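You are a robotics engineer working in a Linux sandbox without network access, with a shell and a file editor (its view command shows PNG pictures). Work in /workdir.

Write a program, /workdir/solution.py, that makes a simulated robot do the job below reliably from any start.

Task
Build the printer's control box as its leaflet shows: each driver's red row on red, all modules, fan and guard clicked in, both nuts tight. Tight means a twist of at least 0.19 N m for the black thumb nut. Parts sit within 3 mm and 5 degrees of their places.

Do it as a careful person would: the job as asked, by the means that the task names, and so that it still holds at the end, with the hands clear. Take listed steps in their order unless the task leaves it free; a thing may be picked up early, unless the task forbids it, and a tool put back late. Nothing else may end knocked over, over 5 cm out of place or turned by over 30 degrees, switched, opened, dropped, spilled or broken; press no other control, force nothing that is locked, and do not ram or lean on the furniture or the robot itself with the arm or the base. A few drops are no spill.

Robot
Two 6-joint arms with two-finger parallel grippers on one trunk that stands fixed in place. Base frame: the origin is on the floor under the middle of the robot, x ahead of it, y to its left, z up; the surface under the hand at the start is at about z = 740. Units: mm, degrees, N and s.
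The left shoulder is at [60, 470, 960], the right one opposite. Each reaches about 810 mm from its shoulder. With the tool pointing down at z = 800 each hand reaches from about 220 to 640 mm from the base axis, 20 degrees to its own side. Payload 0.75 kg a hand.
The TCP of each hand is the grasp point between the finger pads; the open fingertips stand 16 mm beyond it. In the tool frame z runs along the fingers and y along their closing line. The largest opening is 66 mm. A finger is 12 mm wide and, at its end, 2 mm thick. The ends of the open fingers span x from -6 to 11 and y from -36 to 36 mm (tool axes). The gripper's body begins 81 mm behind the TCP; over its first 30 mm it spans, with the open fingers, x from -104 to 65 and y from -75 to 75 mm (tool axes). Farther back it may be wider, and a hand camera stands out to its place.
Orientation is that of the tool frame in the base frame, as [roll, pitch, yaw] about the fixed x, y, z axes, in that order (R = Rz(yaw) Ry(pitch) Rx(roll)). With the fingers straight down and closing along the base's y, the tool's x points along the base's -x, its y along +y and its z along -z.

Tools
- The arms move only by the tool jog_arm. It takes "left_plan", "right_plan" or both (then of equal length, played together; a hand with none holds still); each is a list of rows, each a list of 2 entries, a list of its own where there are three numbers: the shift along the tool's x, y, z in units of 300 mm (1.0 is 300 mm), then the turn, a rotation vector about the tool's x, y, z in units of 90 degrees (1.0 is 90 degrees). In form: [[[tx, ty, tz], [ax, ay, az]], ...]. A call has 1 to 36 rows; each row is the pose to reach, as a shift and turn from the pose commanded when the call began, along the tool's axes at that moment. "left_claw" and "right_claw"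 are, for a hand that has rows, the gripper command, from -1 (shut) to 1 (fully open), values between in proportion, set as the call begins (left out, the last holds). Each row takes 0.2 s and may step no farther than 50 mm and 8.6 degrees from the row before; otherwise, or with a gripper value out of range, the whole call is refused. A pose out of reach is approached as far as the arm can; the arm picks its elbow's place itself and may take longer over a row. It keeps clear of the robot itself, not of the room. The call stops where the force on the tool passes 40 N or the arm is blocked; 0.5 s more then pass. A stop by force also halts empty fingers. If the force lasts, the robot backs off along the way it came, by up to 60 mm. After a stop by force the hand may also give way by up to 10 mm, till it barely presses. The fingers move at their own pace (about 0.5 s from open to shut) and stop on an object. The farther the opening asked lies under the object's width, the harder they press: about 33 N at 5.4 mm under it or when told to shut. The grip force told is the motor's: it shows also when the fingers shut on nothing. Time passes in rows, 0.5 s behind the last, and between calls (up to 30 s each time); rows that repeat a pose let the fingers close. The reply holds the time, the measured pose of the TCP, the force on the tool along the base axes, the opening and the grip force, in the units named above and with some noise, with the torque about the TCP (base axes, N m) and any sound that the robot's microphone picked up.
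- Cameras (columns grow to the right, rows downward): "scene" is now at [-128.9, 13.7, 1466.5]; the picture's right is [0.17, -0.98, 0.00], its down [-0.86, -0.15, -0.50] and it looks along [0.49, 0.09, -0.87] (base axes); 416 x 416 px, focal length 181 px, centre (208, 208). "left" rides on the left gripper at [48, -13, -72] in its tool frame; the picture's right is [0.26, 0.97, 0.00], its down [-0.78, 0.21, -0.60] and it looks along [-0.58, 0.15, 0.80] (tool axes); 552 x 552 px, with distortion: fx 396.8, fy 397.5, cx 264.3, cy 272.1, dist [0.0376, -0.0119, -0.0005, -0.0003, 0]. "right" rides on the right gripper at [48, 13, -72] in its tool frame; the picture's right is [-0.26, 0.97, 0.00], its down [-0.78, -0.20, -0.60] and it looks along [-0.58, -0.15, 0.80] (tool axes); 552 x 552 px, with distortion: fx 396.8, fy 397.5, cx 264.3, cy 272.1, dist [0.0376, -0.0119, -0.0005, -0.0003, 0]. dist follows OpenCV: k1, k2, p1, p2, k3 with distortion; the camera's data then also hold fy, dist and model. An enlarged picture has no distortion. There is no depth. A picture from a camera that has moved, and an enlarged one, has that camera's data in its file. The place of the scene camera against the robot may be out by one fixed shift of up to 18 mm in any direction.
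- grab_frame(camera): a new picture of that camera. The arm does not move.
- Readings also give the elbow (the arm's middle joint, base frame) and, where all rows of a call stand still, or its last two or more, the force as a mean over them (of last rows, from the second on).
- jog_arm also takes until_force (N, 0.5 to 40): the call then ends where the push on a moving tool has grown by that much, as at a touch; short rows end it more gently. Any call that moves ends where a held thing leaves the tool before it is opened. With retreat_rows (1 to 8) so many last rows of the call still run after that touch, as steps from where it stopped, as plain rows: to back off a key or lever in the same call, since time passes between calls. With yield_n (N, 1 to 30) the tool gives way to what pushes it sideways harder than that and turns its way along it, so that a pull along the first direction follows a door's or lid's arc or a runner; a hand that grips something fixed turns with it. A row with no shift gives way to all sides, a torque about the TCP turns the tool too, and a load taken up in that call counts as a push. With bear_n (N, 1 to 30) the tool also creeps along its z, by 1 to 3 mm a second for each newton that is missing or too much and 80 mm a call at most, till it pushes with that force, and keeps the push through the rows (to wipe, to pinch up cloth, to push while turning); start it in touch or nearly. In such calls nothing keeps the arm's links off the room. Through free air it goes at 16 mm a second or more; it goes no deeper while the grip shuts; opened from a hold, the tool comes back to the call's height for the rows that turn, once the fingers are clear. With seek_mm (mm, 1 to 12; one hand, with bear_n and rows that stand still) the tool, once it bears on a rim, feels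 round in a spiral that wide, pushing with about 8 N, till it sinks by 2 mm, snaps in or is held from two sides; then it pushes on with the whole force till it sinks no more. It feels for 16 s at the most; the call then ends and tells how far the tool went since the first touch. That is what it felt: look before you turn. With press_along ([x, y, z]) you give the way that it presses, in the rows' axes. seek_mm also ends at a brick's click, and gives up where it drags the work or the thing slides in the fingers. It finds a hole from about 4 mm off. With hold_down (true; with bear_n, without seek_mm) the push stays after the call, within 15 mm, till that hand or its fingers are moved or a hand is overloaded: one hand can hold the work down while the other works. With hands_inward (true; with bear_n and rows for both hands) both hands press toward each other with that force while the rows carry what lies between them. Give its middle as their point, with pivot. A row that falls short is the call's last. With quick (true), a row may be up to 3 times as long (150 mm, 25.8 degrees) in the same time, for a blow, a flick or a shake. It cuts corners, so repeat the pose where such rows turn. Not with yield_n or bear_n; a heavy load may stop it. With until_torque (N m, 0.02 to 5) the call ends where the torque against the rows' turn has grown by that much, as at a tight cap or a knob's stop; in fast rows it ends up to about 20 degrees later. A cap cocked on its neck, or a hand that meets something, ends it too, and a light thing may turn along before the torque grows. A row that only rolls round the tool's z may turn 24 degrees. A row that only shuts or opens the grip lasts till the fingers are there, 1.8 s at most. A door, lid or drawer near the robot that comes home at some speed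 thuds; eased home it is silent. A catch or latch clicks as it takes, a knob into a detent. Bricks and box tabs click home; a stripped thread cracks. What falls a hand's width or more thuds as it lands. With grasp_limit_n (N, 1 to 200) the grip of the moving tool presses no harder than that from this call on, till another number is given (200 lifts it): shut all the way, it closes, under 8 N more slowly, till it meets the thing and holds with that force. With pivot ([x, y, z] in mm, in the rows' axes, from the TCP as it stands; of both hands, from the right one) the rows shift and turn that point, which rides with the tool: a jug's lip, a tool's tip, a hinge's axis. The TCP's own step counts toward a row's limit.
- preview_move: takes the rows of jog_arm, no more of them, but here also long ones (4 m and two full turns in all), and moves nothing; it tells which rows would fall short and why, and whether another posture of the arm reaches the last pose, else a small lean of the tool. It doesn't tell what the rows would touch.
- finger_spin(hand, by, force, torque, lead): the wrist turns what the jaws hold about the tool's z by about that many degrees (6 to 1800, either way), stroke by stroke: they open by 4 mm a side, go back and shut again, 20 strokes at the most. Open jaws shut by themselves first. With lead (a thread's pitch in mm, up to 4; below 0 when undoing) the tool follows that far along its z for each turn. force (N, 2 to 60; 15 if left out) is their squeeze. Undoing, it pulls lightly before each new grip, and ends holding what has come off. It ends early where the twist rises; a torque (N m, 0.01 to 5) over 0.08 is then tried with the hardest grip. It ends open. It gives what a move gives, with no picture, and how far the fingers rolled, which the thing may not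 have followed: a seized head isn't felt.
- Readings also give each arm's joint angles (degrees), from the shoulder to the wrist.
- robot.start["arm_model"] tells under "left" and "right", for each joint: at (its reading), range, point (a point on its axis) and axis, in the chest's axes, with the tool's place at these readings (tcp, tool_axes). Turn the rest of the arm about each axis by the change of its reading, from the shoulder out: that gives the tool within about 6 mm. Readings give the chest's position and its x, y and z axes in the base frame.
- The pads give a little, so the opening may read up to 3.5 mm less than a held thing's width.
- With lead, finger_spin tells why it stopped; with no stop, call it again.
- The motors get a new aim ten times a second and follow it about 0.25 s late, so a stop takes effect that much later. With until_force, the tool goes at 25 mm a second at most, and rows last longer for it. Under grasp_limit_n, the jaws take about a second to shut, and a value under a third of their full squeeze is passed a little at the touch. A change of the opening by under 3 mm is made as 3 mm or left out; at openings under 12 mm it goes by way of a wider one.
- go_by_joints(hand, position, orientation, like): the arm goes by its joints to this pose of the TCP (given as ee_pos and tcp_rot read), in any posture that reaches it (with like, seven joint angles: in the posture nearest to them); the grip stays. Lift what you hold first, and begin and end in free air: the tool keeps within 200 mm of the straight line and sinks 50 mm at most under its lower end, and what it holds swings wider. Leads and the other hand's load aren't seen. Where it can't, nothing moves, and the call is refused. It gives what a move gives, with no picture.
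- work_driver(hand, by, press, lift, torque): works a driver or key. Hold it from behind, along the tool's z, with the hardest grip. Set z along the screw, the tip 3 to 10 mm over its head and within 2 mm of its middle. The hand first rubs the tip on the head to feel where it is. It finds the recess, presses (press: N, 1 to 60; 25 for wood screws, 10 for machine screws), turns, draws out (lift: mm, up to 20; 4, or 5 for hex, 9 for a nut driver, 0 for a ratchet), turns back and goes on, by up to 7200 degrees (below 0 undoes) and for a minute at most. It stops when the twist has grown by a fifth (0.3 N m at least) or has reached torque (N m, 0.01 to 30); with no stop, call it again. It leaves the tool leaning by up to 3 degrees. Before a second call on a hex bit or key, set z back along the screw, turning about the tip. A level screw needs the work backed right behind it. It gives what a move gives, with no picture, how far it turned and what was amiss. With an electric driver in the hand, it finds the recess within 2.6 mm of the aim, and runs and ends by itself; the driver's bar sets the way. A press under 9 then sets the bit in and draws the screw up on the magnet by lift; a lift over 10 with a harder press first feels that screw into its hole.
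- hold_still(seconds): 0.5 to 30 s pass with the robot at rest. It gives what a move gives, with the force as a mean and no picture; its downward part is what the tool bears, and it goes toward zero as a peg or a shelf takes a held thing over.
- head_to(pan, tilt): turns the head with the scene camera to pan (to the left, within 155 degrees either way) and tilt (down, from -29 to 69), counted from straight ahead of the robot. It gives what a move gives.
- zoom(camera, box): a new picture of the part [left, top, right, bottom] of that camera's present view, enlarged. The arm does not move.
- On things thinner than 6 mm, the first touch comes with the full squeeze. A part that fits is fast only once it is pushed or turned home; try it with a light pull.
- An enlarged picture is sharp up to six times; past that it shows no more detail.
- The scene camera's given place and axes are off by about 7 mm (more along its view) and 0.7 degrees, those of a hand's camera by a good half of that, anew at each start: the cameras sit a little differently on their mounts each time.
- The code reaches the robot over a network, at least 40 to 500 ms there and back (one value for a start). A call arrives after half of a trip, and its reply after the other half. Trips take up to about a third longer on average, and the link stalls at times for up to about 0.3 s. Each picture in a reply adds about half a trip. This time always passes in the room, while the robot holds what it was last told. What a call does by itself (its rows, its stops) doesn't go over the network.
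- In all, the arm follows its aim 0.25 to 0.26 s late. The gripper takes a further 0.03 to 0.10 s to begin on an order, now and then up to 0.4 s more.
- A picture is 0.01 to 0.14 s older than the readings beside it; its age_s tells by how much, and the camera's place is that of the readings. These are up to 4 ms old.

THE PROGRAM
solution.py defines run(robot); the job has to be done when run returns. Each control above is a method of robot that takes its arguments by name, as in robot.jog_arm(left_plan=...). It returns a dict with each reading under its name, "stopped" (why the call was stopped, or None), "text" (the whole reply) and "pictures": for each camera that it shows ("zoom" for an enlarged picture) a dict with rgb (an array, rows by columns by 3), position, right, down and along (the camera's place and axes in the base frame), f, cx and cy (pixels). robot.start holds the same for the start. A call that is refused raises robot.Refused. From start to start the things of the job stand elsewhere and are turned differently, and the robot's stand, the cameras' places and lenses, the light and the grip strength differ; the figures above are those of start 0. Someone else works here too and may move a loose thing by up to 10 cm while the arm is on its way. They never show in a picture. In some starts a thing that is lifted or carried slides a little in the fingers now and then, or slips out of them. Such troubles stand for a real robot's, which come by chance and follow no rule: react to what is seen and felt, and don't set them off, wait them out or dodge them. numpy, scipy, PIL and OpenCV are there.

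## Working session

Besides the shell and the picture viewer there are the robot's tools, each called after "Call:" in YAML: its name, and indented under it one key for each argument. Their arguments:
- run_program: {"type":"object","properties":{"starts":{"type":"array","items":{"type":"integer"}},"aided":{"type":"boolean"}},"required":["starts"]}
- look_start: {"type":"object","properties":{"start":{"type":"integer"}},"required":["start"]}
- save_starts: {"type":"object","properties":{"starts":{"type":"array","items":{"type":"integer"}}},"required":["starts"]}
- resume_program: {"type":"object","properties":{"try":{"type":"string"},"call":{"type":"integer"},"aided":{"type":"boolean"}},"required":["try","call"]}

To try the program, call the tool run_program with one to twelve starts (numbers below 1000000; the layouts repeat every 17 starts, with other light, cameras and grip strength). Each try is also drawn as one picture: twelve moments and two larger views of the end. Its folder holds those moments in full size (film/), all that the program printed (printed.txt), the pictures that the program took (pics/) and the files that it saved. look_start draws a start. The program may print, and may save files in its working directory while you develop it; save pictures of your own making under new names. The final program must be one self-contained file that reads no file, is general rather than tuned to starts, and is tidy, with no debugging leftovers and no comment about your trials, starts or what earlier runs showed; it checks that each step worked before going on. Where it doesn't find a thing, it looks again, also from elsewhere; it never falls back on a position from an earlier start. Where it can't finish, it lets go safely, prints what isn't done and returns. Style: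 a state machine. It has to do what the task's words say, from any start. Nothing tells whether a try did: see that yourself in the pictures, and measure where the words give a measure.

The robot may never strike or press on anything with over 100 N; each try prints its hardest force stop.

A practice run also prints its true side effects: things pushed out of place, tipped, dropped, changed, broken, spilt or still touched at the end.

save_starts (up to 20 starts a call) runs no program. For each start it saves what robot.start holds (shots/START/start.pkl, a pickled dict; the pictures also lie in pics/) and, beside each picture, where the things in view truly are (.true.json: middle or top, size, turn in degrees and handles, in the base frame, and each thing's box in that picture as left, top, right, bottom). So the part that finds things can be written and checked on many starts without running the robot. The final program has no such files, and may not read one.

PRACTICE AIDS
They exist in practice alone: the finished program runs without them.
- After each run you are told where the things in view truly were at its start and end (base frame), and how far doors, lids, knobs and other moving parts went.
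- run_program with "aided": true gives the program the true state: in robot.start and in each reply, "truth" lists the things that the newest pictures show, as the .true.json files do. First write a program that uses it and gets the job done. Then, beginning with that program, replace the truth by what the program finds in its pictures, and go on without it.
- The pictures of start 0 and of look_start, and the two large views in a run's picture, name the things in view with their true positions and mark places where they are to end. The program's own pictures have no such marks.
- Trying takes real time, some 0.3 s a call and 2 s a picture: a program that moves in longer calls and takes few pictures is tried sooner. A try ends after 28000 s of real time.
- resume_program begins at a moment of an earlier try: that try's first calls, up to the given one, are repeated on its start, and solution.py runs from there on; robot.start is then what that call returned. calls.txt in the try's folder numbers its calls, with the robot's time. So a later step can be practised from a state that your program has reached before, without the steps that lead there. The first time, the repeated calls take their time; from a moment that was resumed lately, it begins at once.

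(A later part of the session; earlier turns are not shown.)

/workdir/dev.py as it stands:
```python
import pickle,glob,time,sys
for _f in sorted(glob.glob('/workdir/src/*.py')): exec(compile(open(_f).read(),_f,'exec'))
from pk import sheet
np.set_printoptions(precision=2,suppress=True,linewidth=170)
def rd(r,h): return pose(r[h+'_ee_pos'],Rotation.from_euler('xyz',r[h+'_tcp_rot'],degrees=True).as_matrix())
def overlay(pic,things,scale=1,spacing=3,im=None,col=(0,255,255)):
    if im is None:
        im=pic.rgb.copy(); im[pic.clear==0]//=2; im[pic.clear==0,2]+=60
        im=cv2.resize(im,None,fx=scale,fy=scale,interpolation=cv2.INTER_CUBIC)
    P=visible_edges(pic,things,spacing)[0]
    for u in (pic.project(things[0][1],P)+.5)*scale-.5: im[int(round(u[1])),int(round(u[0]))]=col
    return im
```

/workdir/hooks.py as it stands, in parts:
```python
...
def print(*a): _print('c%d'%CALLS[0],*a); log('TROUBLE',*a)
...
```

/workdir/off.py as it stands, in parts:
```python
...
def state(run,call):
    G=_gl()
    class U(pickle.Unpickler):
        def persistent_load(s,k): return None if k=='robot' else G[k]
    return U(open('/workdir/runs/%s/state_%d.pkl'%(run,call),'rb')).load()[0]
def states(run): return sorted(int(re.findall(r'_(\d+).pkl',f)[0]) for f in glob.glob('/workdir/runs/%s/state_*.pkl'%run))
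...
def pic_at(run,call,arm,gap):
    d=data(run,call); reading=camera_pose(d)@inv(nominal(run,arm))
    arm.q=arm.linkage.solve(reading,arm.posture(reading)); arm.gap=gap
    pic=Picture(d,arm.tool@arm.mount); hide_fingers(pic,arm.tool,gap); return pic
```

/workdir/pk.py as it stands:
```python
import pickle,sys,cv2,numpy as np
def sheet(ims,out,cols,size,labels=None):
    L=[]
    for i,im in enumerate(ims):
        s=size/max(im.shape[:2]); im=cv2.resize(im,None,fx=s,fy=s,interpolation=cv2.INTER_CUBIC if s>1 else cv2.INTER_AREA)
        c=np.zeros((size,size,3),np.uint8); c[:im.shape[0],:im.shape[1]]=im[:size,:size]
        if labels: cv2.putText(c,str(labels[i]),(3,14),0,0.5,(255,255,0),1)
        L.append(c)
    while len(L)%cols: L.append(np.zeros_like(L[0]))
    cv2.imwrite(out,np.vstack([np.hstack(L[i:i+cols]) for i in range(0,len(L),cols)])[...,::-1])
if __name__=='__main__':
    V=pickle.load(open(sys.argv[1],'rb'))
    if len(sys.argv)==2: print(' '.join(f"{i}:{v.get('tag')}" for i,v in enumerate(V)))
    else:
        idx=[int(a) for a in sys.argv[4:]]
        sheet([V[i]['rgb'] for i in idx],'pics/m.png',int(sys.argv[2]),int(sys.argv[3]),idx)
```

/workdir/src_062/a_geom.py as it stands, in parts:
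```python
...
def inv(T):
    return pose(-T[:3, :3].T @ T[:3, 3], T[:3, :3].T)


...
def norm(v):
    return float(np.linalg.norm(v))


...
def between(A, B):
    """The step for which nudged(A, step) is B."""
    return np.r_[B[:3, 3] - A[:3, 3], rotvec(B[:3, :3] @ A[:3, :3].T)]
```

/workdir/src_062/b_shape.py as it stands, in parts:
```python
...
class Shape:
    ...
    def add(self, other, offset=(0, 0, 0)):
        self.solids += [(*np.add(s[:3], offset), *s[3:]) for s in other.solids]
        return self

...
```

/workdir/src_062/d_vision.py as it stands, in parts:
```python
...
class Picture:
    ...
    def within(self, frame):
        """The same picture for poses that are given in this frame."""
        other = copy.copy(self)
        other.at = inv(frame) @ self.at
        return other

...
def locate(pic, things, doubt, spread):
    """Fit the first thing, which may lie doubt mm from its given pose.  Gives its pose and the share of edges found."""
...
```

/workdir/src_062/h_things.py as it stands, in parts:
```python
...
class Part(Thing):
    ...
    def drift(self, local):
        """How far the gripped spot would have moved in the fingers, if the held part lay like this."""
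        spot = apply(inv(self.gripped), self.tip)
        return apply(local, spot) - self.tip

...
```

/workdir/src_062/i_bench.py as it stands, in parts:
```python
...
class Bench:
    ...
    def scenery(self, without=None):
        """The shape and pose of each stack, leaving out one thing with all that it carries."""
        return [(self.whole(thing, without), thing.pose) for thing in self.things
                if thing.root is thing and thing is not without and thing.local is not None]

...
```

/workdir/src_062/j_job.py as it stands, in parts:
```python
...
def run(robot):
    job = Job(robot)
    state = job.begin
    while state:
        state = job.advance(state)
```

```bash
cd /workdir; cat off.py; grep -h "look_in_hand doubt [38]" -B1 runs/06*/log.txt | grep look_in_hand | head -150 | cut -c1-130
```

```text
from dev import *
import json,re,os
from PIL import Image
def _gl():
    G={'m%d'%k:m for k,m in enumerate(MODULES)}; G.update(DRIVER=DRIVER,TERMINAL=TERMINAL,SLEEVE=SLEEVE,NUT=NUT)
    for k,v in list(sys.modules['dev'].__dict__.items()):
        if isinstance(v,type): G['c'+k]=v
    return G
def state(run,call):
    G=_gl()
    class U(pickle.Unpickler):
        def persistent_load(s,k): return None if k=='robot' else G[k]
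    return U(open('/workdir/runs/%s/state_%d.pkl'%(run,call),'rb')).load()[0]
def states(run): return sorted(int(re.findall(r'_(\d+).pkl',f)[0]) for f in glob.glob('/workdir/runs/%s/state_*.pkl'%run))
def data(run,call):
    calls=[int(l.split()[0]) for l in open('/workdir/runs/%s/calls.txt'%run) if l.strip().endswith('zoom')]
    files=sorted(glob.glob('/workdir/runs/%s/pics/*_zoom.json'%run),key=lambda f:int(os.path.basename(f).split('_')[0]))
    f=files[calls.index(call)-len(calls)]
    d=json.load(open(f)); d['rgb']=np.array(Image.open(f[:-4]+'png').convert('RGB')); return d
def nominal(run,arm): return inv(arm.linkage.tool)@camera_pose(json.load(open('/workdir/runs/%s/pics/000_%s.json'%(run,arm.name))))
def pic_at(run,call,arm,gap):
    d=data(run,call); reading=camera_pose(d)@inv(nominal(run,arm))
    arm.q=arm.linkage.solve(reading,arm.posture(reading)); arm.gap=gap
    pic=Picture(d,arm.tool@arm.mount); hide_fingers(pic,arm.tool,gap); return pic
   v119 c362 look_in_hand doubt 2 share 0.52 moved [-0.01 -0.06 -0.06 -0.08 -0.12 -0.04] 0.2s
   v120 c362 look_in_hand doubt 3 share 0.68 moved [ 0.31  0.45 -1.79 -1.02 -6.48  0.65] 0.2s
   v121 c362 look_in_hand doubt 8 share 0.44 moved [-1.09  3.17 15.11  5.35 -5.69  6.45] 0.5s
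   v137 c414 look_in_hand doubt 2 share 0.53 moved [-0.89 -0.14  0.33  0.22  0.14 -0.25] 0.3s
   v138 c414 look_in_hand doubt 3 share 0.53 moved [-0.28 -0.2   1.21 -0.02  1.31  0.17] 0.3s
   v139 c414 look_in_hand doubt 8 share 0.53 moved [-0.29 -0.2   1.23 -0.02  1.33  0.17] 0.6s
   v148 c440 look_in_hand doubt 2 share 0.49 moved [-0.65 -0.1   0.4  -0.16  0.73  0.23] 0.5s
   v149 c440 look_in_hand doubt 3 share 0.52 moved [ 2.57  0.09 -2.21  1.13  4.39  0.68] 0.7s
   v150 c440 look_in_hand doubt 8 share 0.52 moved [ 2.57  0.09 -2.21  1.13  4.39  0.68] 1.1s
   v159 c466 look_in_hand doubt 2 share 0.77 moved [-0.26 -0.01 -0.04 -0.03 -0.47  0.03] 0.6s
   v160 c466 look_in_hand doubt 3 share 0.77 moved [ 0.08  0.04  0.03 -0.03  0.11  0.06] 0.4s
   v161 c466 look_in_hand doubt 8 share 0.77 moved [ 0.08  0.04  0.03 -0.03  0.11  0.06] 0.6s
   v166 c482 look_in_hand doubt 2 share 0.67 moved [ 0.05  0.18 -0.03 -0.27  0.12  0.29] 0.5s
   v167 c482 look_in_hand doubt 3 share 0.68 moved [ 0.28  0.16 -0.14 -0.2   0.66  0.41] 0.3s
   v168 c482 look_in_hand doubt 8 share 0.68 moved [ 0.28  0.16 -0.14 -0.2   0.66  0.41] 0.4s
   v178 c521 look_in_hand doubt 2 share 0.46 moved [ 0.3   0.31 -0.16 -0.45  0.33  0.1 ] 0.4s
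   v179 c521 look_in_hand doubt 3 share 0.46 moved [-0.15  0.49  0.12 -0.65 -0.09  0.25] 0.4s
   v180 c521 look_in_hand doubt 8 share 0.48 moved [-0.05  0.45  0.06 -0.61  0.02  0.24] 0.6s
   v187 c542 look_in_hand doubt 2 share 0.22 moved [-0.15 -0.16  0.07  0.21 -0.42 -0.04] 0.5s
   v188 c542 look_in_hand doubt 3 share 0.25 moved [-0.02 -0.41 -0.19  0.52 -0.41 -0.18] 0.6s
   v189 c542 look_in_hand doubt 8 share 0.24 moved [-0.85 -0.13  0.24  0.19 -1.27 -0.06] 1.1s
   v195 c559 look_in_hand doubt 2 share 0.44 moved [ 0.45  0.2   0.44  0.03 -0.16  0.12] 1.6s
   v196 c559 look_in_hand doubt 3 share 0.44 moved [ 0.35  0.33  0.6  -0.05 -0.2   0.11] 1.1s
   v197 c559 look_in_hand doubt 8 share 0.44 moved [ 0.37  0.32  0.58 -0.05 -0.2   0.11] 1.2s
   v198 c561 look_in_hand doubt 2 share 0.42 moved [ 0.6   0.25  0.33 -0.06 -0.15  0.1 ] 0.8s
   v199 c561 look_in_hand doubt 3 share 0.33 moved [-1.22 -0.11 -0.17  0.05 -1.13 -0.08] 0.5s
   v200 c561 look_in_hand doubt 8 share 0.33 moved [-1.22 -0.11 -0.17  0.05 -1.13 -0.08] 0.7s
   v203 c571 look_in_hand doubt 2 share 0.45 moved [ 0.4   0.03  0.69  0.24 -0.22  0.17] 1.0s
   v204 c571 look_in_hand doubt 3 share 0.45 moved [-0.27 -0.12  0.35  0.21 -0.14  0.09] 0.8s
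   v205 c571 look_in_hand doubt 8 share 0.45 moved [-0.27 -0.12  0.35  0.21 -0.14  0.09] 0.9s
   v273 c886 look_in_hand doubt 2 share 0.62 moved [-0.36  0.23 -0.06  0.07 -0.17  0.24] 0.7s
   v274 c886 look_in_hand doubt 3 share 0.62 moved [-0.    0.03  0.3  -0.04 -0.21 -0.06] 0.4s
   v275 c886 look_in_hand doubt 8 share 0.62 moved [-0.    0.02  0.3  -0.03 -0.21 -0.06] 0.5s
   v292 c962 look_in_hand doubt 2 share 0.61 moved [-0.76  0.25 -0.02 -0.04  0.53 -0.02] 0.8s
   v293 c962 look_in_hand doubt 3 share 0.61 moved [ 0.25  0.01 -0.32 -0.04  0.25  0.06] 0.7s
   v294 c962 look_in_hand doubt 8 share 0.61 moved [ 0.25  0.01 -0.32 -0.04  0.25  0.06] 0.9s
   v132 c409 look_in_hand doubt 2 share 0.58 moved [-0.74 -0.01  0.48  0.32 -0.45 -0.66] 0.4s
   v133 c409 look_in_hand doubt 3 share 0.60 moved [-0.34 -0.27  1.17  0.45  0.64  0.08] 0.2s
   v134 c409 look_in_hand doubt 8 share 0.60 moved [-0.34 -0.27  1.18  0.46  0.65  0.09] 0.5s
   v157 c481 look_in_hand doubt 2 share 0.75 moved [ 0.26 -0.01 -0.05 -0.04  0.9   0.04] 0.4s
   v158 c481 look_in_hand doubt 3 share 0.75 moved [ 0.4   0.02 -0.12 -0.05  1.11  0.1 ] 0.4s
   v159 c481 look_in_hand doubt 8 share 0.75 moved [ 0.4   0.02 -0.12 -0.05  1.11  0.1 ] 0.7s
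   v169 c520 look_in_hand doubt 2 share 0.53 moved [-1.65  0.12 -0.27 -0.01 -0.98  0.  ] 0.2s
   v170 c520 look_in_hand doubt 3 share 0.57 moved [-1.78  0.18  0.99 -0.14 -1.72  0.04] 0.2s
   v171 c520 look_in_hand doubt 8 share 0.57 moved [-1.79  0.18  1.   -0.14 -1.73  0.04] 0.3s
   v178 c541 look_in_hand doubt 2 share 0.17 moved [ 0.18  0.17 -0.01  0.06  0.9  -0.01] 0.5s
   v179 c541 look_in_hand doubt 3 share 0.23 moved [-0.75 -0.21  0.82  0.69  0.28 -0.3 ] 0.3s
   v180 c541 look_in_hand doubt 8 share 0.14 moved [ 1.14 -0.71 -2.54  0.63 -1.21 -0.2 ] 0.6s
   v188 c562 look_in_hand doubt 2 share 0.44 moved [-0.48  0.09 -0.08 -0.07  0.01 -0.  ] 0.8s
   v189 c562 look_in_hand doubt 3 share 0.44 moved [-0.53  0.13 -0.   -0.11 -0.02 -0.02] 0.9s
   v190 c562 look_in_hand doubt 8 share 0.44 moved [-0.53  0.13 -0.   -0.11 -0.02 -0.02] 0.8s
   v191 c564 look_in_hand doubt 2 share 0.43 moved [ 1.09  0.54 -0.46 -0.47  1.65  0.11] 1.0s
   v192 c564 look_in_hand doubt 3 share 0.43 moved [ 1.71  0.48 -0.55 -0.45  1.7   0.09] 0.6s
   v193 c564 look_in_hand doubt 8 share 0.43 moved [ 1.75  0.47 -0.61 -0.42  1.72  0.1 ] 0.7s
   v194 c566 look_in_hand doubt 2 share 0.15 moved [ 1.64  0.75  0.37  0.07 -0.52  1.38] 0.9s
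   v195 c566 look_in_hand doubt 3 share 0.47 moved [ 6.14  0.25 -2.8  -0.03  6.31  0.34] 0.7s
   v196 c566 look_in_hand doubt 8 share 0.17 moved [ 0.78  0.74  0.92  0.44 -2.95  2.33] 0.7s
   v197 c576 look_in_hand doubt 2 share 0.45 moved [ 0.   -0.06  0.16 -0.07 -0.04 -0.13] 0.5s
   v198 c576 look_in_hand doubt 3 share 0.45 moved [-0.09 -0.02  0.3  -0.15 -0.07 -0.17] 0.4s
   v199 c576 look_in_hand doubt 8 share 0.45 moved [-0.08 -0.02  0.3  -0.15 -0.07 -0.17] 0.7s
   v203 c597 look_in_hand doubt 2 share 0.43 moved [-0.71  0.04  0.01 -0.07 -0.04 -0.07] 0.5s
   v204 c597 look_in_hand doubt 3 share 0.43 moved [-0.79  0.08  0.13 -0.12 -0.07 -0.08] 0.4s
   v205 c597 look_in_hand doubt 8 share 0.43 moved [-0.79  0.08  0.13 -0.13 -0.07 -0.09] 0.6s
   v206 c599 look_in_hand doubt 2 share 0.42 moved [ 0.47  0.31 -0.43 -0.28  1.18 -0.01] 0.7s
   v207 c599 look_in_hand doubt 3 share 0.42 moved [ 1.36  0.29 -0.68 -0.21  1.3   0.04] 0.6s
   v208 c599 look_in_hand doubt 8 share 0.42 moved [ 1.38  0.27 -0.72 -0.19  1.3   0.05] 0.9s
   v209 c601 look_in_hand doubt 2 share 0.20 moved [ 0.89  0.43  0.44  0.44 -1.78  0.69] 1.1s
   v210 c601 look_in_hand doubt 3 share 0.20 moved [ 0.5  -0.16  0.83  0.15 -2.86  0.83] 1.5s
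   v211 c601 look_in_hand doubt 8 share 0.15 moved [ 4.95  0.85 -2.38  1.07  0.48  2.88] 1.5s
   v212 c605 look_in_hand doubt 2 share 0.20 moved [ 0.89  0.02  0.45 -0.09 -1.8   0.4 ] 0.9s
   v213 c605 look_in_hand doubt 3 share 0.17 moved [ 3.48  0.29 -2.22  1.38 -0.97  2.32] 0.6s
   v214 c605 look_in_hand doubt 8 share 0.17 moved [ 3.54  0.33 -2.06  1.42 -0.68  2.33] 0.8s
   v215 c608 look_in_hand doubt 2 share 0.23 moved [3.21 0.34 1.76 0.24 0.44 0.46] 0.5s
   v216 c608 look_in_hand doubt 3 share 0.45 moved [ 9.12  0.71 -4.68 -0.99  9.85 -0.27] 0.4s
   v217 c608 look_in_hand doubt 8 share 0.45 moved [ 9.12  0.72 -4.66 -1.01  9.85 -0.28] 0.6s
   v221 c628 look_in_hand doubt 2 share 0.43 moved [-0.64  0.07 -0.24 -0.13  0.04 -0.13] 0.8s
   v222 c628 look_in_hand doubt 3 share 0.42 moved [-0.68  0.1  -0.18 -0.17  0.02 -0.14] 0.5s
   v223 c628 look_in_hand doubt 8 share 0.43 moved [-0.68  0.1  -0.19 -0.17  0.03 -0.15] 0.7s
   v224 c630 look_in_hand doubt 2 share 0.43 moved [ 0.72  0.39 -0.69 -0.39  1.48 -0.08] 1.2s
   v225 c630 look_in_hand doubt 3 share 0.43 moved [ 1.56  0.29 -0.73 -0.21  1.51  0.06] 1.1s
   v226 c630 look_in_hand doubt 8 share 0.43 moved [ 1.56  0.29 -0.73 -0.22  1.51  0.06] 1.6s
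   v227 c632 look_in_hand doubt 2 share 0.20 moved [ 2.2   0.32  0.94  0.35 -1.27  0.51] 0.8s
   v228 c632 look_in_hand doubt 3 share 0.21 moved [ 2.74  0.1   0.36  1.04 -0.92  1.13] 0.7s
   v229 c632 look_in_hand doubt 8 share 0.15 moved [ 6.18  1.05 -1.52  0.47  1.96  2.42] 0.9s
   v230 c636 look_in_hand doubt 2 share 0.21 moved [ 2.28  0.39  0.86  0.3  -1.21  0.47] 0.8s
   v231 c636 look_in_hand doubt 3 share 0.22 moved [ 2.94 -0.01  0.13  1.34 -0.78  1.25] 0.9s
   v232 c636 look_in_hand doubt 8 share 0.16 moved [ 6.37  1.27 -1.46  0.34  2.16  2.55] 0.8s
   v233 c639 look_in_hand doubt 2 share 0.20 moved [4.53 0.31 2.04 0.13 0.93 0.37] 0.6s
   v234 c639 look_in_hand doubt 3 share 0.24 moved [ 9.82  0.67 -4.19 -0.84  9.65  0.03] 0.5s
   v235 c639 look_in_hand doubt 8 share 0.43 moved [10.82  0.44 -5.31 -0.77 11.81 -0.39] 0.7s
   v239 c659 look_in_hand doubt 2 share 0.43 moved [-1.04  0.03  0.15 -0.08 -0.4  -0.13] 1.0s
   v240 c659 look_in_hand doubt 3 share 0.44 moved [-1.19  0.09  0.37 -0.16 -0.47 -0.16] 0.7s
   v241 c659 look_in_hand doubt 8 share 0.44 moved [-1.19  0.09  0.36 -0.16 -0.47 -0.16] 0.8s
   v242 c661 look_in_hand doubt 2 share 0.44 moved [ 1.23  0.59 -0.77 -0.57  1.99 -0.02] 0.9s
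   v243 c661 look_in_hand doubt 3 share 0.44 moved [ 2.51  0.54 -1.24 -0.46  2.51  0.12] 0.7s
   v244 c661 look_in_hand doubt 8 share 0.44 moved [ 2.52  0.53 -1.26 -0.44  2.51  0.13] 0.9s
   v245 c663 look_in_hand doubt 2 share 0.18 moved [ 0.84  0.5   0.23  0.46 -2.9   0.9 ] 0.6s
   v246 c663 look_in_hand doubt 3 share 0.14 moved [ 3.89  0.74 -2.53  1.19 -0.7   2.88] 0.7s
   v247 c663 look_in_hand doubt 8 share 0.14 moved [ 4.88  1.06 -2.65  1.    0.29  3.05] 0.9s
   v248 c667 look_in_hand doubt 2 share 0.19 moved [ 1.1   0.36 -0.03  0.24 -2.77  0.65] 0.7s
   v249 c667 look_in_hand doubt 3 share 0.14 moved [ 4.35  0.6  -2.83  1.5  -0.22  2.79] 0.6s
   v250 c667 look_in_hand doubt 8 share 0.15 moved [ 3.91  0.49 -2.66  1.36 -0.55  2.65] 0.9s
   v251 c670 look_in_hand doubt 2 share 0.19 moved [3.2  0.29 1.74 0.27 0.   0.48] 0.8s
   v252 c670 look_in_hand doubt 3 share 0.44 moved [ 8.9   0.95 -4.84 -1.18  9.58 -0.2 ] 0.6s
   v253 c670 look_in_hand doubt 8 share 0.44 moved [ 8.91  0.95 -4.85 -1.17  9.58 -0.19] 0.7s
   v257 c690 look_in_hand doubt 2 share 0.43 moved [-0.71  0.02 -0.33 -0.03 -0.1  -0.11] 0.6s
   v258 c690 look_in_hand doubt 3 share 0.42 moved [-0.62  0.   -0.4   0.06 -0.18 -0.  ] 0.4s
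   v259 c690 look_in_hand doubt 8 share 0.43 moved [-0.76  0.02 -0.3  -0.06 -0.08 -0.16] 0.6s
   v260 c692 look_in_hand doubt 2 share 0.42 moved [ 0.99  0.52 -0.76 -0.49  1.92  0.  ] 0.6s
   v261 c692 look_in_hand doubt 3 share 0.42 moved [ 2.05  0.38 -0.97 -0.24  2.15  0.22] 0.5s
   v262 c692 look_in_hand doubt 8 share 0.27 moved [ 3.18  0.43 -1.64  0.37  1.7   1.18] 0.7s
   v263 c694 look_in_hand doubt 2 share 0.17 moved [ 3.63  0.39  1.61  0.33 -0.16  0.53] 0.7s
   v264 c694 look_in_hand doubt 3 share 0.13 moved [ 9.13  0.89 -4.07  0.54  4.89  2.57] 0.6s
   v265 c694 look_in_hand doubt 8 share 0.21 moved [ 9.13  0.29 -4.94  0.46  6.91  1.2 ] 0.8s
   v266 c698 look_in_hand doubt 2 share 0.19 moved [ 3.64  0.3   1.61  0.3  -0.12  0.63] 0.6s
   v267 c698 look_in_hand doubt 3 share 0.15 moved [ 7.53  1.21 -1.99  0.65  2.63  2.65] 0.5s
   v268 c698 look_in_hand doubt 8 share 0.15 moved [ 8.05  0.86 -3.18  1.59  2.95  3.06] 0.6s
   v269 c701 look_in_hand doubt 2 share 0.04 moved [ 1.19  0.28  0.95  0.91  1.79 -0.6 ] 0.5s
   v270 c701 look_in_hand doubt 3 share 0.41 moved [11.66  0.61 -6.14 -1.06 13.14 -0.45] 0.5s
   v271 c701 look_in_hand doubt 8 share 0.33 moved [12.07  0.61 -6.49 -0.87 12.99 -0.14] 0.6s
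   v275 c721 look_in_hand doubt 2 share 0.41 moved [-0.44  0.07 -0.35  0.   -0.14  0.05] 0.5s
   v276 c721 look_in_hand doubt 3 share 0.41 moved [-0.4   0.05 -0.41  0.04 -0.13  0.07] 0.5s
   v277 c721 look_in_hand doubt 8 share 0.41 moved [-0.4   0.05 -0.41  0.04 -0.13  0.08] 0.6s
   v278 c723 look_in_hand doubt 2 share 0.42 moved [ 0.88  0.54 -0.91 -0.59  1.74 -0.1 ] 0.5s
   v279 c723 look_in_hand doubt 3 share 0.42 moved [ 1.58  0.44 -0.97 -0.59  1.98 -0.18] 0.5s
   v280 c723 look_in_hand doubt 8 share 0.42 moved [ 1.59  0.44 -0.98 -0.56  1.98 -0.17] 0.7s
   v281 c725 look_in_hand doubt 2 share 0.06 moved [-0.18  0.1  -0.16  0.06  1.   -0.92] 1.1s
   v282 c725 look_in_hand doubt 3 share 0.21 moved [12.4   0.95 -8.34 -0.38 11.89  1.33] 0.6s
   v283 c725 look_in_hand doubt 8 share 0.25 moved [13.25  0.79 -9.89  0.68 13.21  1.58] 0.8s
   v284 c729 look_in_hand doubt 2 share 0.06 moved [-0.44  0.47 -0.23  0.71  0.61 -1.06] 1.0s
   v285 c729 look_in_hand doubt 3 share 0.19 moved [11.71  1.15 -7.22 -0.61 10.55  1.49] 0.9s
   v286 c729 look_in_hand doubt 8 share 0.23 moved [13.1   0.7  -9.7   0.66 12.56  1.75] 1.3s
   v287 c732 look_in_hand doubt 2 share 0.07 moved [-2.81  0.2  -1.39  0.38 -0.75 -1.49] 0.7s
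   v288 c732 look_in_hand doubt 3 share 0.08 moved [-4.64  0.13 -1.44  2.26 -1.67 -1.85] 1.0s
   v289 c732 look_in_hand doubt 8 share 0.11 moved [-4.39  0.65 -2.69  3.7  -1.32 -2.87] 1.4s
   v293 c752 look_in_hand doubt 2 share 0.43 moved [-0.94  0.04 -0.03  0.07 -0.08  0.09] 0.9s
   v294 c752 look_in_hand doubt 3 share 0.43 moved [-1.09  0.11  0.21 -0.08 -0.13 -0.01] 0.6s
   v295 c752 look_in_hand doubt 8 share 0.43 moved [-1.09  0.11  0.21 -0.07 -0.13 -0.  ] 0.7s
   v296 c754 look_in_hand doubt 2 share 0.42 moved [-0.07  0.33 -0.36 -0.38  1.23 -0.14] 1.0s
   v297 c754 look_in_hand doubt 3 share 0.42 moved [ 0.82  0.36 -0.23 -0.59  1.3  -0.29] 0.7s
   v298 c754 look_in_hand doubt 8 share 0.42 moved [ 0.82  0.35 -0.23 -0.59  1.3  -0.29] 0.8s
   v299 c756 look_in_hand doubt 2 share 0.15 moved [3.38 0.24 1.57 0.05 1.09 0.9 ] 0.8s
   v300 c756 look_in_hand doubt 3 share 0.23 moved [11.97  0.77 -8.81  0.93 10.35  2.33] 0.7s
   v301 c756 look_in_hand doubt 8 share 0.17 moved [ 6.18  0.27 -1.87  1.27  1.42  2.16] 0.9s
   v302 c760 look_in_hand doubt 2 share 0.15 moved [3.35 0.27 1.58 0.06 1.06 0.96] 0.9s
   v303 c760 look_in_hand doubt 3 share 0.20 moved [ 9.61  0.56 -6.48  0.88  6.92  2.24] 0.6s
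   v304 c760 look_in_hand doubt 8 share 0.22 moved [10.33  0.47 -7.54  1.07  7.91  2.28] 1.0s
   v305 c763 look_in_hand doubt 2 share 0.07 moved [ 3.59  0.22  1.85  0.44  4.93 -0.17] 0.6s
   v306 c763 look_in_hand doubt 3 share 0.44 moved [10.88  1.27 -6.39 -1.89 13.23 -0.22] 0.6s
   v307 c763 look_in_hand doubt 8 share 0.35 moved [11.42  1.3  -6.95 -1.51 13.01  0.19] 1.1s
```

```bash
cd /workdir; cat > f5.py <<'E'
from off import *
import dev,collections,multiprocessing as mp
def one(run):
    out=[]; done=set()
    zooms=[int(l.split()[0]) for l in open('runs/%s/calls.txt'%run) if l.strip().endswith('zoom')]
    for c in states(run):
        j=state(run,c)
        if j._next!='offer' or (j.part.name,j.place is j.part.place) in done or j.part.base is not j.arm or '113' in run and c>478: continue
        done.add((j.part.name,j.place is j.part.place))
        p,a=j.part,j.arm; old=p.local.copy(); g=a.gap
        cs=[z for z in zooms if c-2<=z<=c+2]
        p.gripped=p.local=inv(j.grip); p.likeness=.52
        for z in cs:
            pic=pic_at(run,z,a,g); tool=a.tool
            others=[(shape, inv(tool) @ T) for shape, T in j.scenery(p)]; pic=pic.within(tool)
            T,s=locate(pic,[(p.shape,p.gripped)]+others,2,(1.0,.5,.8,.7,1.5,1))
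            r=[]
            for d in (3,8):
                T2,s2=locate(pic,[(p.shape,p.local)]+others,d,(4,.7,4,2,8,4)); r.append((s2,between(T,T2),p.drift(T2)))
            out.append((run[-3:],z,p.name,p.likeness,s,r))
            p.local,p.likeness=T,s
            if norm(between(p.gripped,T)/(1.5,1.5,1.5,2,2,2))>1: p.gripped=T
    return out
if __name__=='__main__':
    R=sum(mp.Pool(3).map(one,[r for r in sorted(os.listdir('runs')) if r.startswith('062')]),[])
    pickle.dump(R,open('f5.pkl','wb'))
    for r in R:
        b=max(r[5],key=lambda x:x[0])
        if b[0]>r[4]+.05: print(r[:3],'prev %.2f first %.2f wide %.2f'%(r[3],r[4],b[0]),b[1],'trig' if r[4]<max(.36,.85*r[3]) else '')
E
time python f5.py
```

```text
('103', 319, 'yellow fuse') prev 0.52 first 0.65 wide 0.76 [-0.32 -0.08  0.98  0.3   1.51 -0.54] 
('103', 321, 'yellow fuse') prev 0.65 first 0.70 wide 0.76 [-0.27 -0.1   0.44  0.06 -0.46  0.25] 
('104', 405, 'right terminal block') prev 0.52 first 0.54 wide 0.60 [ 2.59  1.07 -2.62 -2.31  3.82  1.4 ] 
('108', 321, 'yellow fuse') prev 0.52 first 0.57 wide 0.62 [-0.05  0.42 -0.96 -0.87 -6.78  1.11] 
('108', 464, 'left sleeve') prev 0.52 first 0.17 wide 0.75 [-0.85  0.1  -2.42  0.11  0.05 -0.05] trig
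('108', 466, 'left sleeve') prev 0.17 first 0.31 wide 0.67 [ 0.66 -0.37 -2.07  0.01  0.53 -0.08] trig
('109', 244, 'heater relay') prev 0.52 first 0.44 wide 0.63 [ 0.22 -0.1  -0.52  1.11  0.01  0.51] trig
('109', 346, 'yellow fuse') prev 0.52 first 0.53 wide 0.63 [-0.39 -0.31  0.83  1.13 -0.11  0.45] 
('109', 409, 'left terminal block') prev 0.72 first 0.32 wide 0.52 [ 1.64 -0.7   3.47  0.11 -0.71  0.08] trig
('109', 411, 'left terminal block') prev 0.32 first 0.31 wide 0.53 [ 1.91 -0.47  3.16 -0.44 -0.29  0.69] trig
('110', 174, 'driver 3') prev 0.79 first 0.39 wide 0.78 [ 1.65 -0.14  1.62  0.41 -1.58  0.32] trig
('110', 176, 'driver 3') prev 0.39 first 0.44 wide 0.78 [ 1.63 -0.08  1.48  0.53 -1.99  0.42] 
('110', 398, 'left terminal block') prev 0.62 first 0.36 wide 0.54 [ 1.5  -1.12  3.12  0.72 -2.87 -0.43] trig
('110', 400, 'left terminal block') prev 0.36 first 0.33 wide 0.56 [ 1.89 -0.74  2.52 -0.41 -2.59 -0.12] trig
('110', 423, 'right terminal block') prev 0.64 first 0.10 wide 0.49 [ 1.63 -0.04  1.97  1.4   2.23  0.36] trig
('110', 425, 'right terminal block') prev 0.10 first 0.10 wide 0.51 [ 0.63  0.15  2.35 -0.21 -0.99  0.16] trig
('110', 511, 'right sleeve') prev 0.52 first 0.27 wide 0.93 [-1.13 -0.05 -1.53  0.12 -0.84 -0.3 ] trig
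('110', 513, 'right sleeve') prev 0.27 first 0.18 wide 0.69 [-3.92 -0.45  1.27  0.17 -1.47 -0.43] trig
('110', 515, 'right sleeve') prev 0.18 first 0.19 wide 0.72 [-1.49 -0.11 -0.98 -0.21 -1.35  0.36] trig
('112', 372, 'yellow fuse') prev 0.52 first 0.52 wide 0.72 [-0.79 -0.34  1.95  0.48  0.75  0.03] 
('112', 376, 'yellow fuse') prev 0.72 first 0.54 wide 0.71 [-0.25  0.15  0.33 -0.3  -0.89 -1.13] trig
('112', 400, 'red fuse') prev 0.52 first 0.65 wide 0.73 [-0.27 -0.3   0.7   0.44  1.36  0.68] 
('112', 404, 'red fuse') prev 0.78 first 0.57 wide 0.63 [-0.19  0.03  0.14 -0.2  -1.43 -0.39] trig
('112', 500, 'left sleeve') prev 0.52 first 0.11 wide 0.89 [-3.5   0.91 -4.74  0.2   1.21 -0.06] trig
('112', 502, 'left sleeve') prev 0.11 first 0.18 wide 0.80 [-3.4   0.85 -4.86  0.32  1.72 -0.23] trig
('112', 504, 'left sleeve') prev 0.18 first 0.16 wide 0.79 [-3.24  0.63 -5.17  0.57  1.72 -0.38] trig
('113', 273, 'heater relay') prev 0.58 first 0.55 wide 0.64 [ 3.14  1.14 -3.75  1.4   3.94  1.48] 
('114', 304, 'radio module') prev 0.52 first 0.75 wide 0.80 [ 0.12  0.3  -0.2  -1.88  0.04 -0.37] 
('115', 271, 'heat sink') prev 0.91 first 0.65 wide 0.77 [ 1.44 -0.09  2.31  0.22 -2.86  0.16] trig
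('115', 273, 'heat sink') prev 0.65 first 0.65 wide 0.81 [ 0.3  -0.01  3.66 -0.06 -4.82 -0.  ] 
('115', 433, 'left sleeve') prev 0.52 first 0.31 wide 0.88 [-1.73 -0.03 -1.32  0.05 -1.43 -0.01] trig
('115', 436, 'left sleeve') prev 0.31 first 0.36 wide 0.95 [-1.57 -0.03 -1.48  0.06 -1.45 -0.24] trig
('116', 570, 'left nut') prev 0.52 first 0.03 wide 0.55 [ 3.68 -0.29  2.78  0.38  2.29 -4.47] trig
('116', 573, 'left nut') prev 0.03 first 0.05 wide 0.66 [ 3.59 -0.03  2.87 -0.15  2.17 -4.41] trig
('116', 700, 'right nut') prev 0.52 first 0.09 wide 0.58 [ 1.74 -0.19  1.75  0.67  2.65 -1.08] trig
real	7m44.314s
user	15m12.863s
sys	0m6.031s
```

```bash
cd /workdir; grep -n -A28 -- "-- grasp heat sink" runs/062_start115/log.txt | cut -c1-170 | head -60; grep -A32 -- "-- grasp left terminal" runs/062_start110/log.txt | cut -c1-170 | head -50
```

```text
370:-- grasp heat sink  
371- c264 r slide [ -0.4    3.97 -14.78] F[-11.  -8.   4.] gap 36.2/0
372- c265 r slide [-0.16  2.71 -9.4 ] F[-11. -10.   3.] gap 36.2/0
373- c266 r slide [ 0.33  2.18 -5.73] F[-10. -10.   4.] gap 36.2/0
374- c267 r rest  F[-7. -5. -2.] gap 20.8/33
375- c268 r move err [ 0.65  0.18  0.58 -0.16  0.1  -0.06] F[-1. -1. -7.] gap 20.8/33
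376-   v91 c269 look_in_hand doubt 2 share 0.92 moved [ 0.46 -0.04 -0.57  0.11 -0.06  0.05] 0.3s
377--- carry heat sink  
378- c270 r move err [-1.1   0.75 -1.04 -0.    0.11  0.33] proud [16.24  1.81 72.51] F[2. 4. 5.] gap 20.8/33
379-   v92 c271 look_in_hand doubt 2 share 0.65 moved [-1.17  0.07  0.09  0.18  1.92 -0.19] 1.1s
380-   v93 c271 look_in_hand doubt 3 share 0.66 moved [-1.46  0.05  0.52  0.59  2.33  0.03] 0.8s
381-   v94 c271 look_in_hand doubt 8 share 0.77 moved [ 0.02  0.04  2.73  0.29 -0.6  -0.09] 0.7s
382-   v95 c271 look doubt 10 share 0.70 moved [ 0.05  0.44  1.98  0.22 -0.29  0.03] 0.5s
383-== state offer at call 271
384--- offer heat sink  
385- c272 r move err [-0.07  0.51  0.21 -0.   -0.09 -0.06] proud [ 9.87  1.88 25.78] F[ -9. -18.   3.] gap 20.8/33
386-   v96 c273 look_in_hand doubt 2 share 0.80 moved [ 0.11  0.01  2.26 -0.03 -0.47  0.03] 0.4s
387-   v97 c273 look doubt 2 share 0.66 moved [-0.48 -0.58  1.91 -0.08 -0.37 -0.07] 0.4s
388- c274 r slide [-1.67  3.73 -9.02] proud [ 6.49  0.44 14.08] F[ -8. -18.   1.] gap 20.8/33
389- c275 r slide [-0.28  3.57 -5.55] proud [2.02 2.09 8.64] F[ -9. -19.   2.] gap 20.8/33
390- c276 r slide [-1.88  0.4  -3.31] proud [0.31 0.61 7.14] F[-2. -5.  4.] gap 20.8/33
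391- c277 r slide [-0.49 -0.3  -3.59] proud [-1.08  0.95  5.39] F[2. 2. 4.] gap 20.8/33
392- c277 r close_in miss [-0.82 -1.28 -1.85] askew [ 1.38 -0.18 -0.13] proud [-1.08  0.95  5.39] F[2. 2. 4.] gap 20.8/33
393--- back_off heat sink  
394- c278 r rest  proud [-1.37  0.18  4.5 ] F[ 7. 15. -1.] gap 20.8/32
395- c279 r move err [-0.12  0.03  0.78  0.    0.01 -0.07] proud [-1.38  0.17 23.28] F[-1. -0. -8.] gap 20.8/33
396-== state offer at call 279
397--- offer heat sink  
398- c280 r move err [-1.03  0.34 -1.57 -0.24 -0.03 -0.2 ] proud [10.13  0.93 23.96] F[ -8. -18.   2.] gap 20.8/33
-- grasp left terminal block  
 c391 r slide [  0.81   5.93 -10.45] F[-6. -9.  3.] gap 27.0/0
 c392 r slide [-1.24  2.31 -8.88] F[-6. -9.  5.] gap 27.0/0
 c393 r slide [ 0.25  1.55 -6.78] F[-6. -9.  5.] gap 27.0/0
 c394 r rest  F[ 1.  2. -3.] gap 12.0/27
 c395 r move err [ 0.3   0.67  0.2   0.06  0.13 -0.27] F[-2. -2. -8.] gap 12.0/26
   v128 c396 look_in_hand doubt 2 share 0.32 moved [-0.19  0.46  0.04  0.01 -0.14  0.15] 0.2s
   v129 c396 look_in_hand doubt 3 share 0.54 moved [-1.35 -0.05 -0.92  1.35 -2.28  0.8 ] 0.2s
   v130 c396 look_in_hand doubt 8 share 0.76 moved [-1.3  -0.04 -0.25  0.65 -0.55  0.3 ] 0.4s
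-- carry left terminal block  
 c397 r move err [ 0.43  0.3   1.44  0.01 -0.22 -0.16] F[2. 4. 5.] gap 12.0/26
   v131 c398 look_in_hand doubt 2 share 0.52 moved [ 0.37  0.67 -0.01 -0.17  0.43  0.31] 0.4s
   v132 c398 look_in_hand doubt 3 share 0.39 moved [-0.34 -0.03 -1.05  0.29 -0.94  0.3 ] 0.2s
   v133 c398 look_in_hand doubt 8 share 0.21 moved [ 1.87  3.7   4.57  4.65 -4.87 11.  ] 0.5s
   v134 c398 look doubt 10 share 0.75 moved [-0.06  0.03  1.61  0.13 -0.34  0.1 ] 0.5s
== state offer at call 398
-- offer left terminal block  
 c399 r move err [ 0.53 -0.16 -1.05 -0.02 -0.09  0.01] proud [10.35  3.62 27.5 ] F[ -7. -19.   2.] gap 12.0/26
   v135 c400 look_in_hand doubt 2 share 0.37 moved [-0.01  0.45  0.99 -0.04 -0.2   0.37] 0.3s
   v136 c400 look_in_hand doubt 3 share 0.38 moved [-0.64 -0.61  2.18  0.01  0.35  1.6 ] 0.2s
   v137 c400 look_in_hand doubt 8 share 0.33 moved [5.25 2.21 6.28 4.99 9.2  3.1 ] 0.5s
   v138 c400 look doubt 2 share 0.62 moved [-0.2  -0.16  1.46 -0.18 -0.24 -0.22] 0.3s
 c401 r slide [-2.28  4.02 -9.52] proud [ 6.6   1.5  17.16] F[ -7. -19.   3.] gap 12.0/26
 c402 r slide [-0.94  3.64 -5.63] proud [ 1.53  1.02 12.42] F[ -8. -21.   3.] gap 12.0/26
 c403 r slide [-0.67  0.05 -4.08] proud [ 0.89  1.08 10.24] F[ -3. -11.   4.] gap 12.0/26
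 c404 r slide [-1.01  0.21 -3.69] proud [-0.24  0.57  7.47] F[-1. -4.  3.] gap 12.0/25
 c404 r close_in miss [-0.61 -0.44 -0.92] askew [ 1.34 -0.51  0.17] proud [-0.24  0.57  7.47] F[-1. -4.  3.] gap 12.0/25
-- press left terminal block  
 c405 r slide [-0.  -0.  -1.5] proud [-0.67  0.6   7.38] F[-2. -7.  6.] gap 12.0/27
 c406 r wiggle 8 proud [ 1.4  -0.2   2.51] F[1. 3. 7.] gap 12.0/26
   <407 jog_arm> heard: snap
 c407 r wiggle 12 proud [ 1.09 -0.25  1.52] F[ 4. 10. 13.] gap 12.0/26
-- release left terminal block  
```

```bash
cd /workdir; grep -A52 -- "-- grasp heat sink" runs/062_start115/log.txt | cut -c1-170 | tail -24; grep -h -A1 "heard: snap" runs/062_start*/log.txt | grep -o "proud \[[^]]*\]" | sed 's/.*\s\([-0-9.]*\)\s*\]/\1/' | sort -n | awk '{a[NR]=$1} END {print a[1],a[int(NR*.05)],a[int(NR/2)],a[int(NR*.95)],a[NR]}'
```

```text
   v98 c281 look_in_hand doubt 2 share 0.82 moved [-0.18 -0.03  0.27  0.07 -0.19  0.07] 0.7s
   v99 c281 look doubt 2 share 0.69 moved [-0.13  0.16  1.61 -0.06 -0.29  0.02] 1.8s
 c282 r slide [-0.33  4.34 -9.47] proud [ 5.15  2.31 14.79] F[ -8. -19.   3.] gap 20.8/33
 c283 r slide [-2.02  2.07 -6.25] proud [ 2.97 -0.15  9.41] F[ -4. -13.   3.] gap 20.8/33
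 c284 r slide [ 0.21  1.66 -4.06] proud [2.49 0.25 4.04] F[ -8. -18.   2.] gap 20.8/33
 c285 r slide [-0.4   1.99 -0.5 ] proud [-0.66  0.6   3.98] F[-10. -22.   2.] gap 20.8/33
 c285 r close_in miss [-0.54 -0.74 -0.43] askew [ 0.23 -0.34 -0.29] proud [-0.66  0.6   3.98] F[-10. -22.   2.] gap 20.8/33
-- press heat sink  
 c286 r slide [-0.  -0.  -1.5] proud [-0.93  0.53  2.89] F[ -9. -20.   2.] gap 20.8/33
 c287 r wiggle 8 proud [-0.56 -0.1   1.11] F[-0.  0.  8.] gap 20.8/33
   <288 jog_arm> heard: snap
 c288 r wiggle 12 proud [-0.7  -0.09 -0.  ] F[ -7. -15.  10.] gap 20.8/33
-- release heat sink  
 c289 r rest  proud [-0.67  0.15 -0.01] F[ 7. 16.  8.] gap 20.8/33
 c290 r claw 35.9 proud [-0.65 -0.25 -0.  ] F[ 0.  2. -0.] gap 35.8/0
 c291 r move err [-0.76 -0.1   1.24  0.05 -0.17  0.43] F[ 8. 20. -3.] gap 35.8/0
   v100 c292 look doubt 6 share 0.70 moved [-0.42  0.67  1.82  0.15 -0.34  0.11] 0.5s
   v101 c292 release doubt 2 share 0.88 moved [ 0.03 -0.04  0.06  0.09  0.19 -0.37] 0.2s
== state choose at call 292
-- choose heat sink  @866s
== state approach at call 292
-- approach radio module r tilt 12  
 c293 r move err [ 0.41 -1.99 -1.93  0.2   0.15 -0.26] F[0. 0. 4.] gap 29.8/0
   v102 c294 look doubt 20 share 0.80 moved [-0.81 -0.45 -0.34 -0.07 -0.1  -0.13] 0.4s
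-3.36 -1.02  1.19 1.72
```

```bash
cd /workdir; grep -n "== state" runs/062_start113/log.txt | awk -F'call' '$2>470 && $2<640' | tr '\n' ' '; echo; awk '/state approach at call 537/,/state choose at call 6[0-9][0-9]/' runs/062_start113/log.txt | cut -c1-190 | head -70
```

```text
715:== state recover at call 480 723:== state offer at call 485 738:== state choose at call 495 742:== state approach at call 497 761:== state offer at call 509 778:== state offer at call 519 806:== state choose at call 537 809:== state approach at call 538 828:== state recover at call 553 841:== state offer at call 559 870:== state choose at call 579 877:== state approach at call 583 894:== state offer at call 594 906:== state offer at call 602 928:== state choose at call 617 931:== state approach at call 618 948:== state offer at call 631 
```

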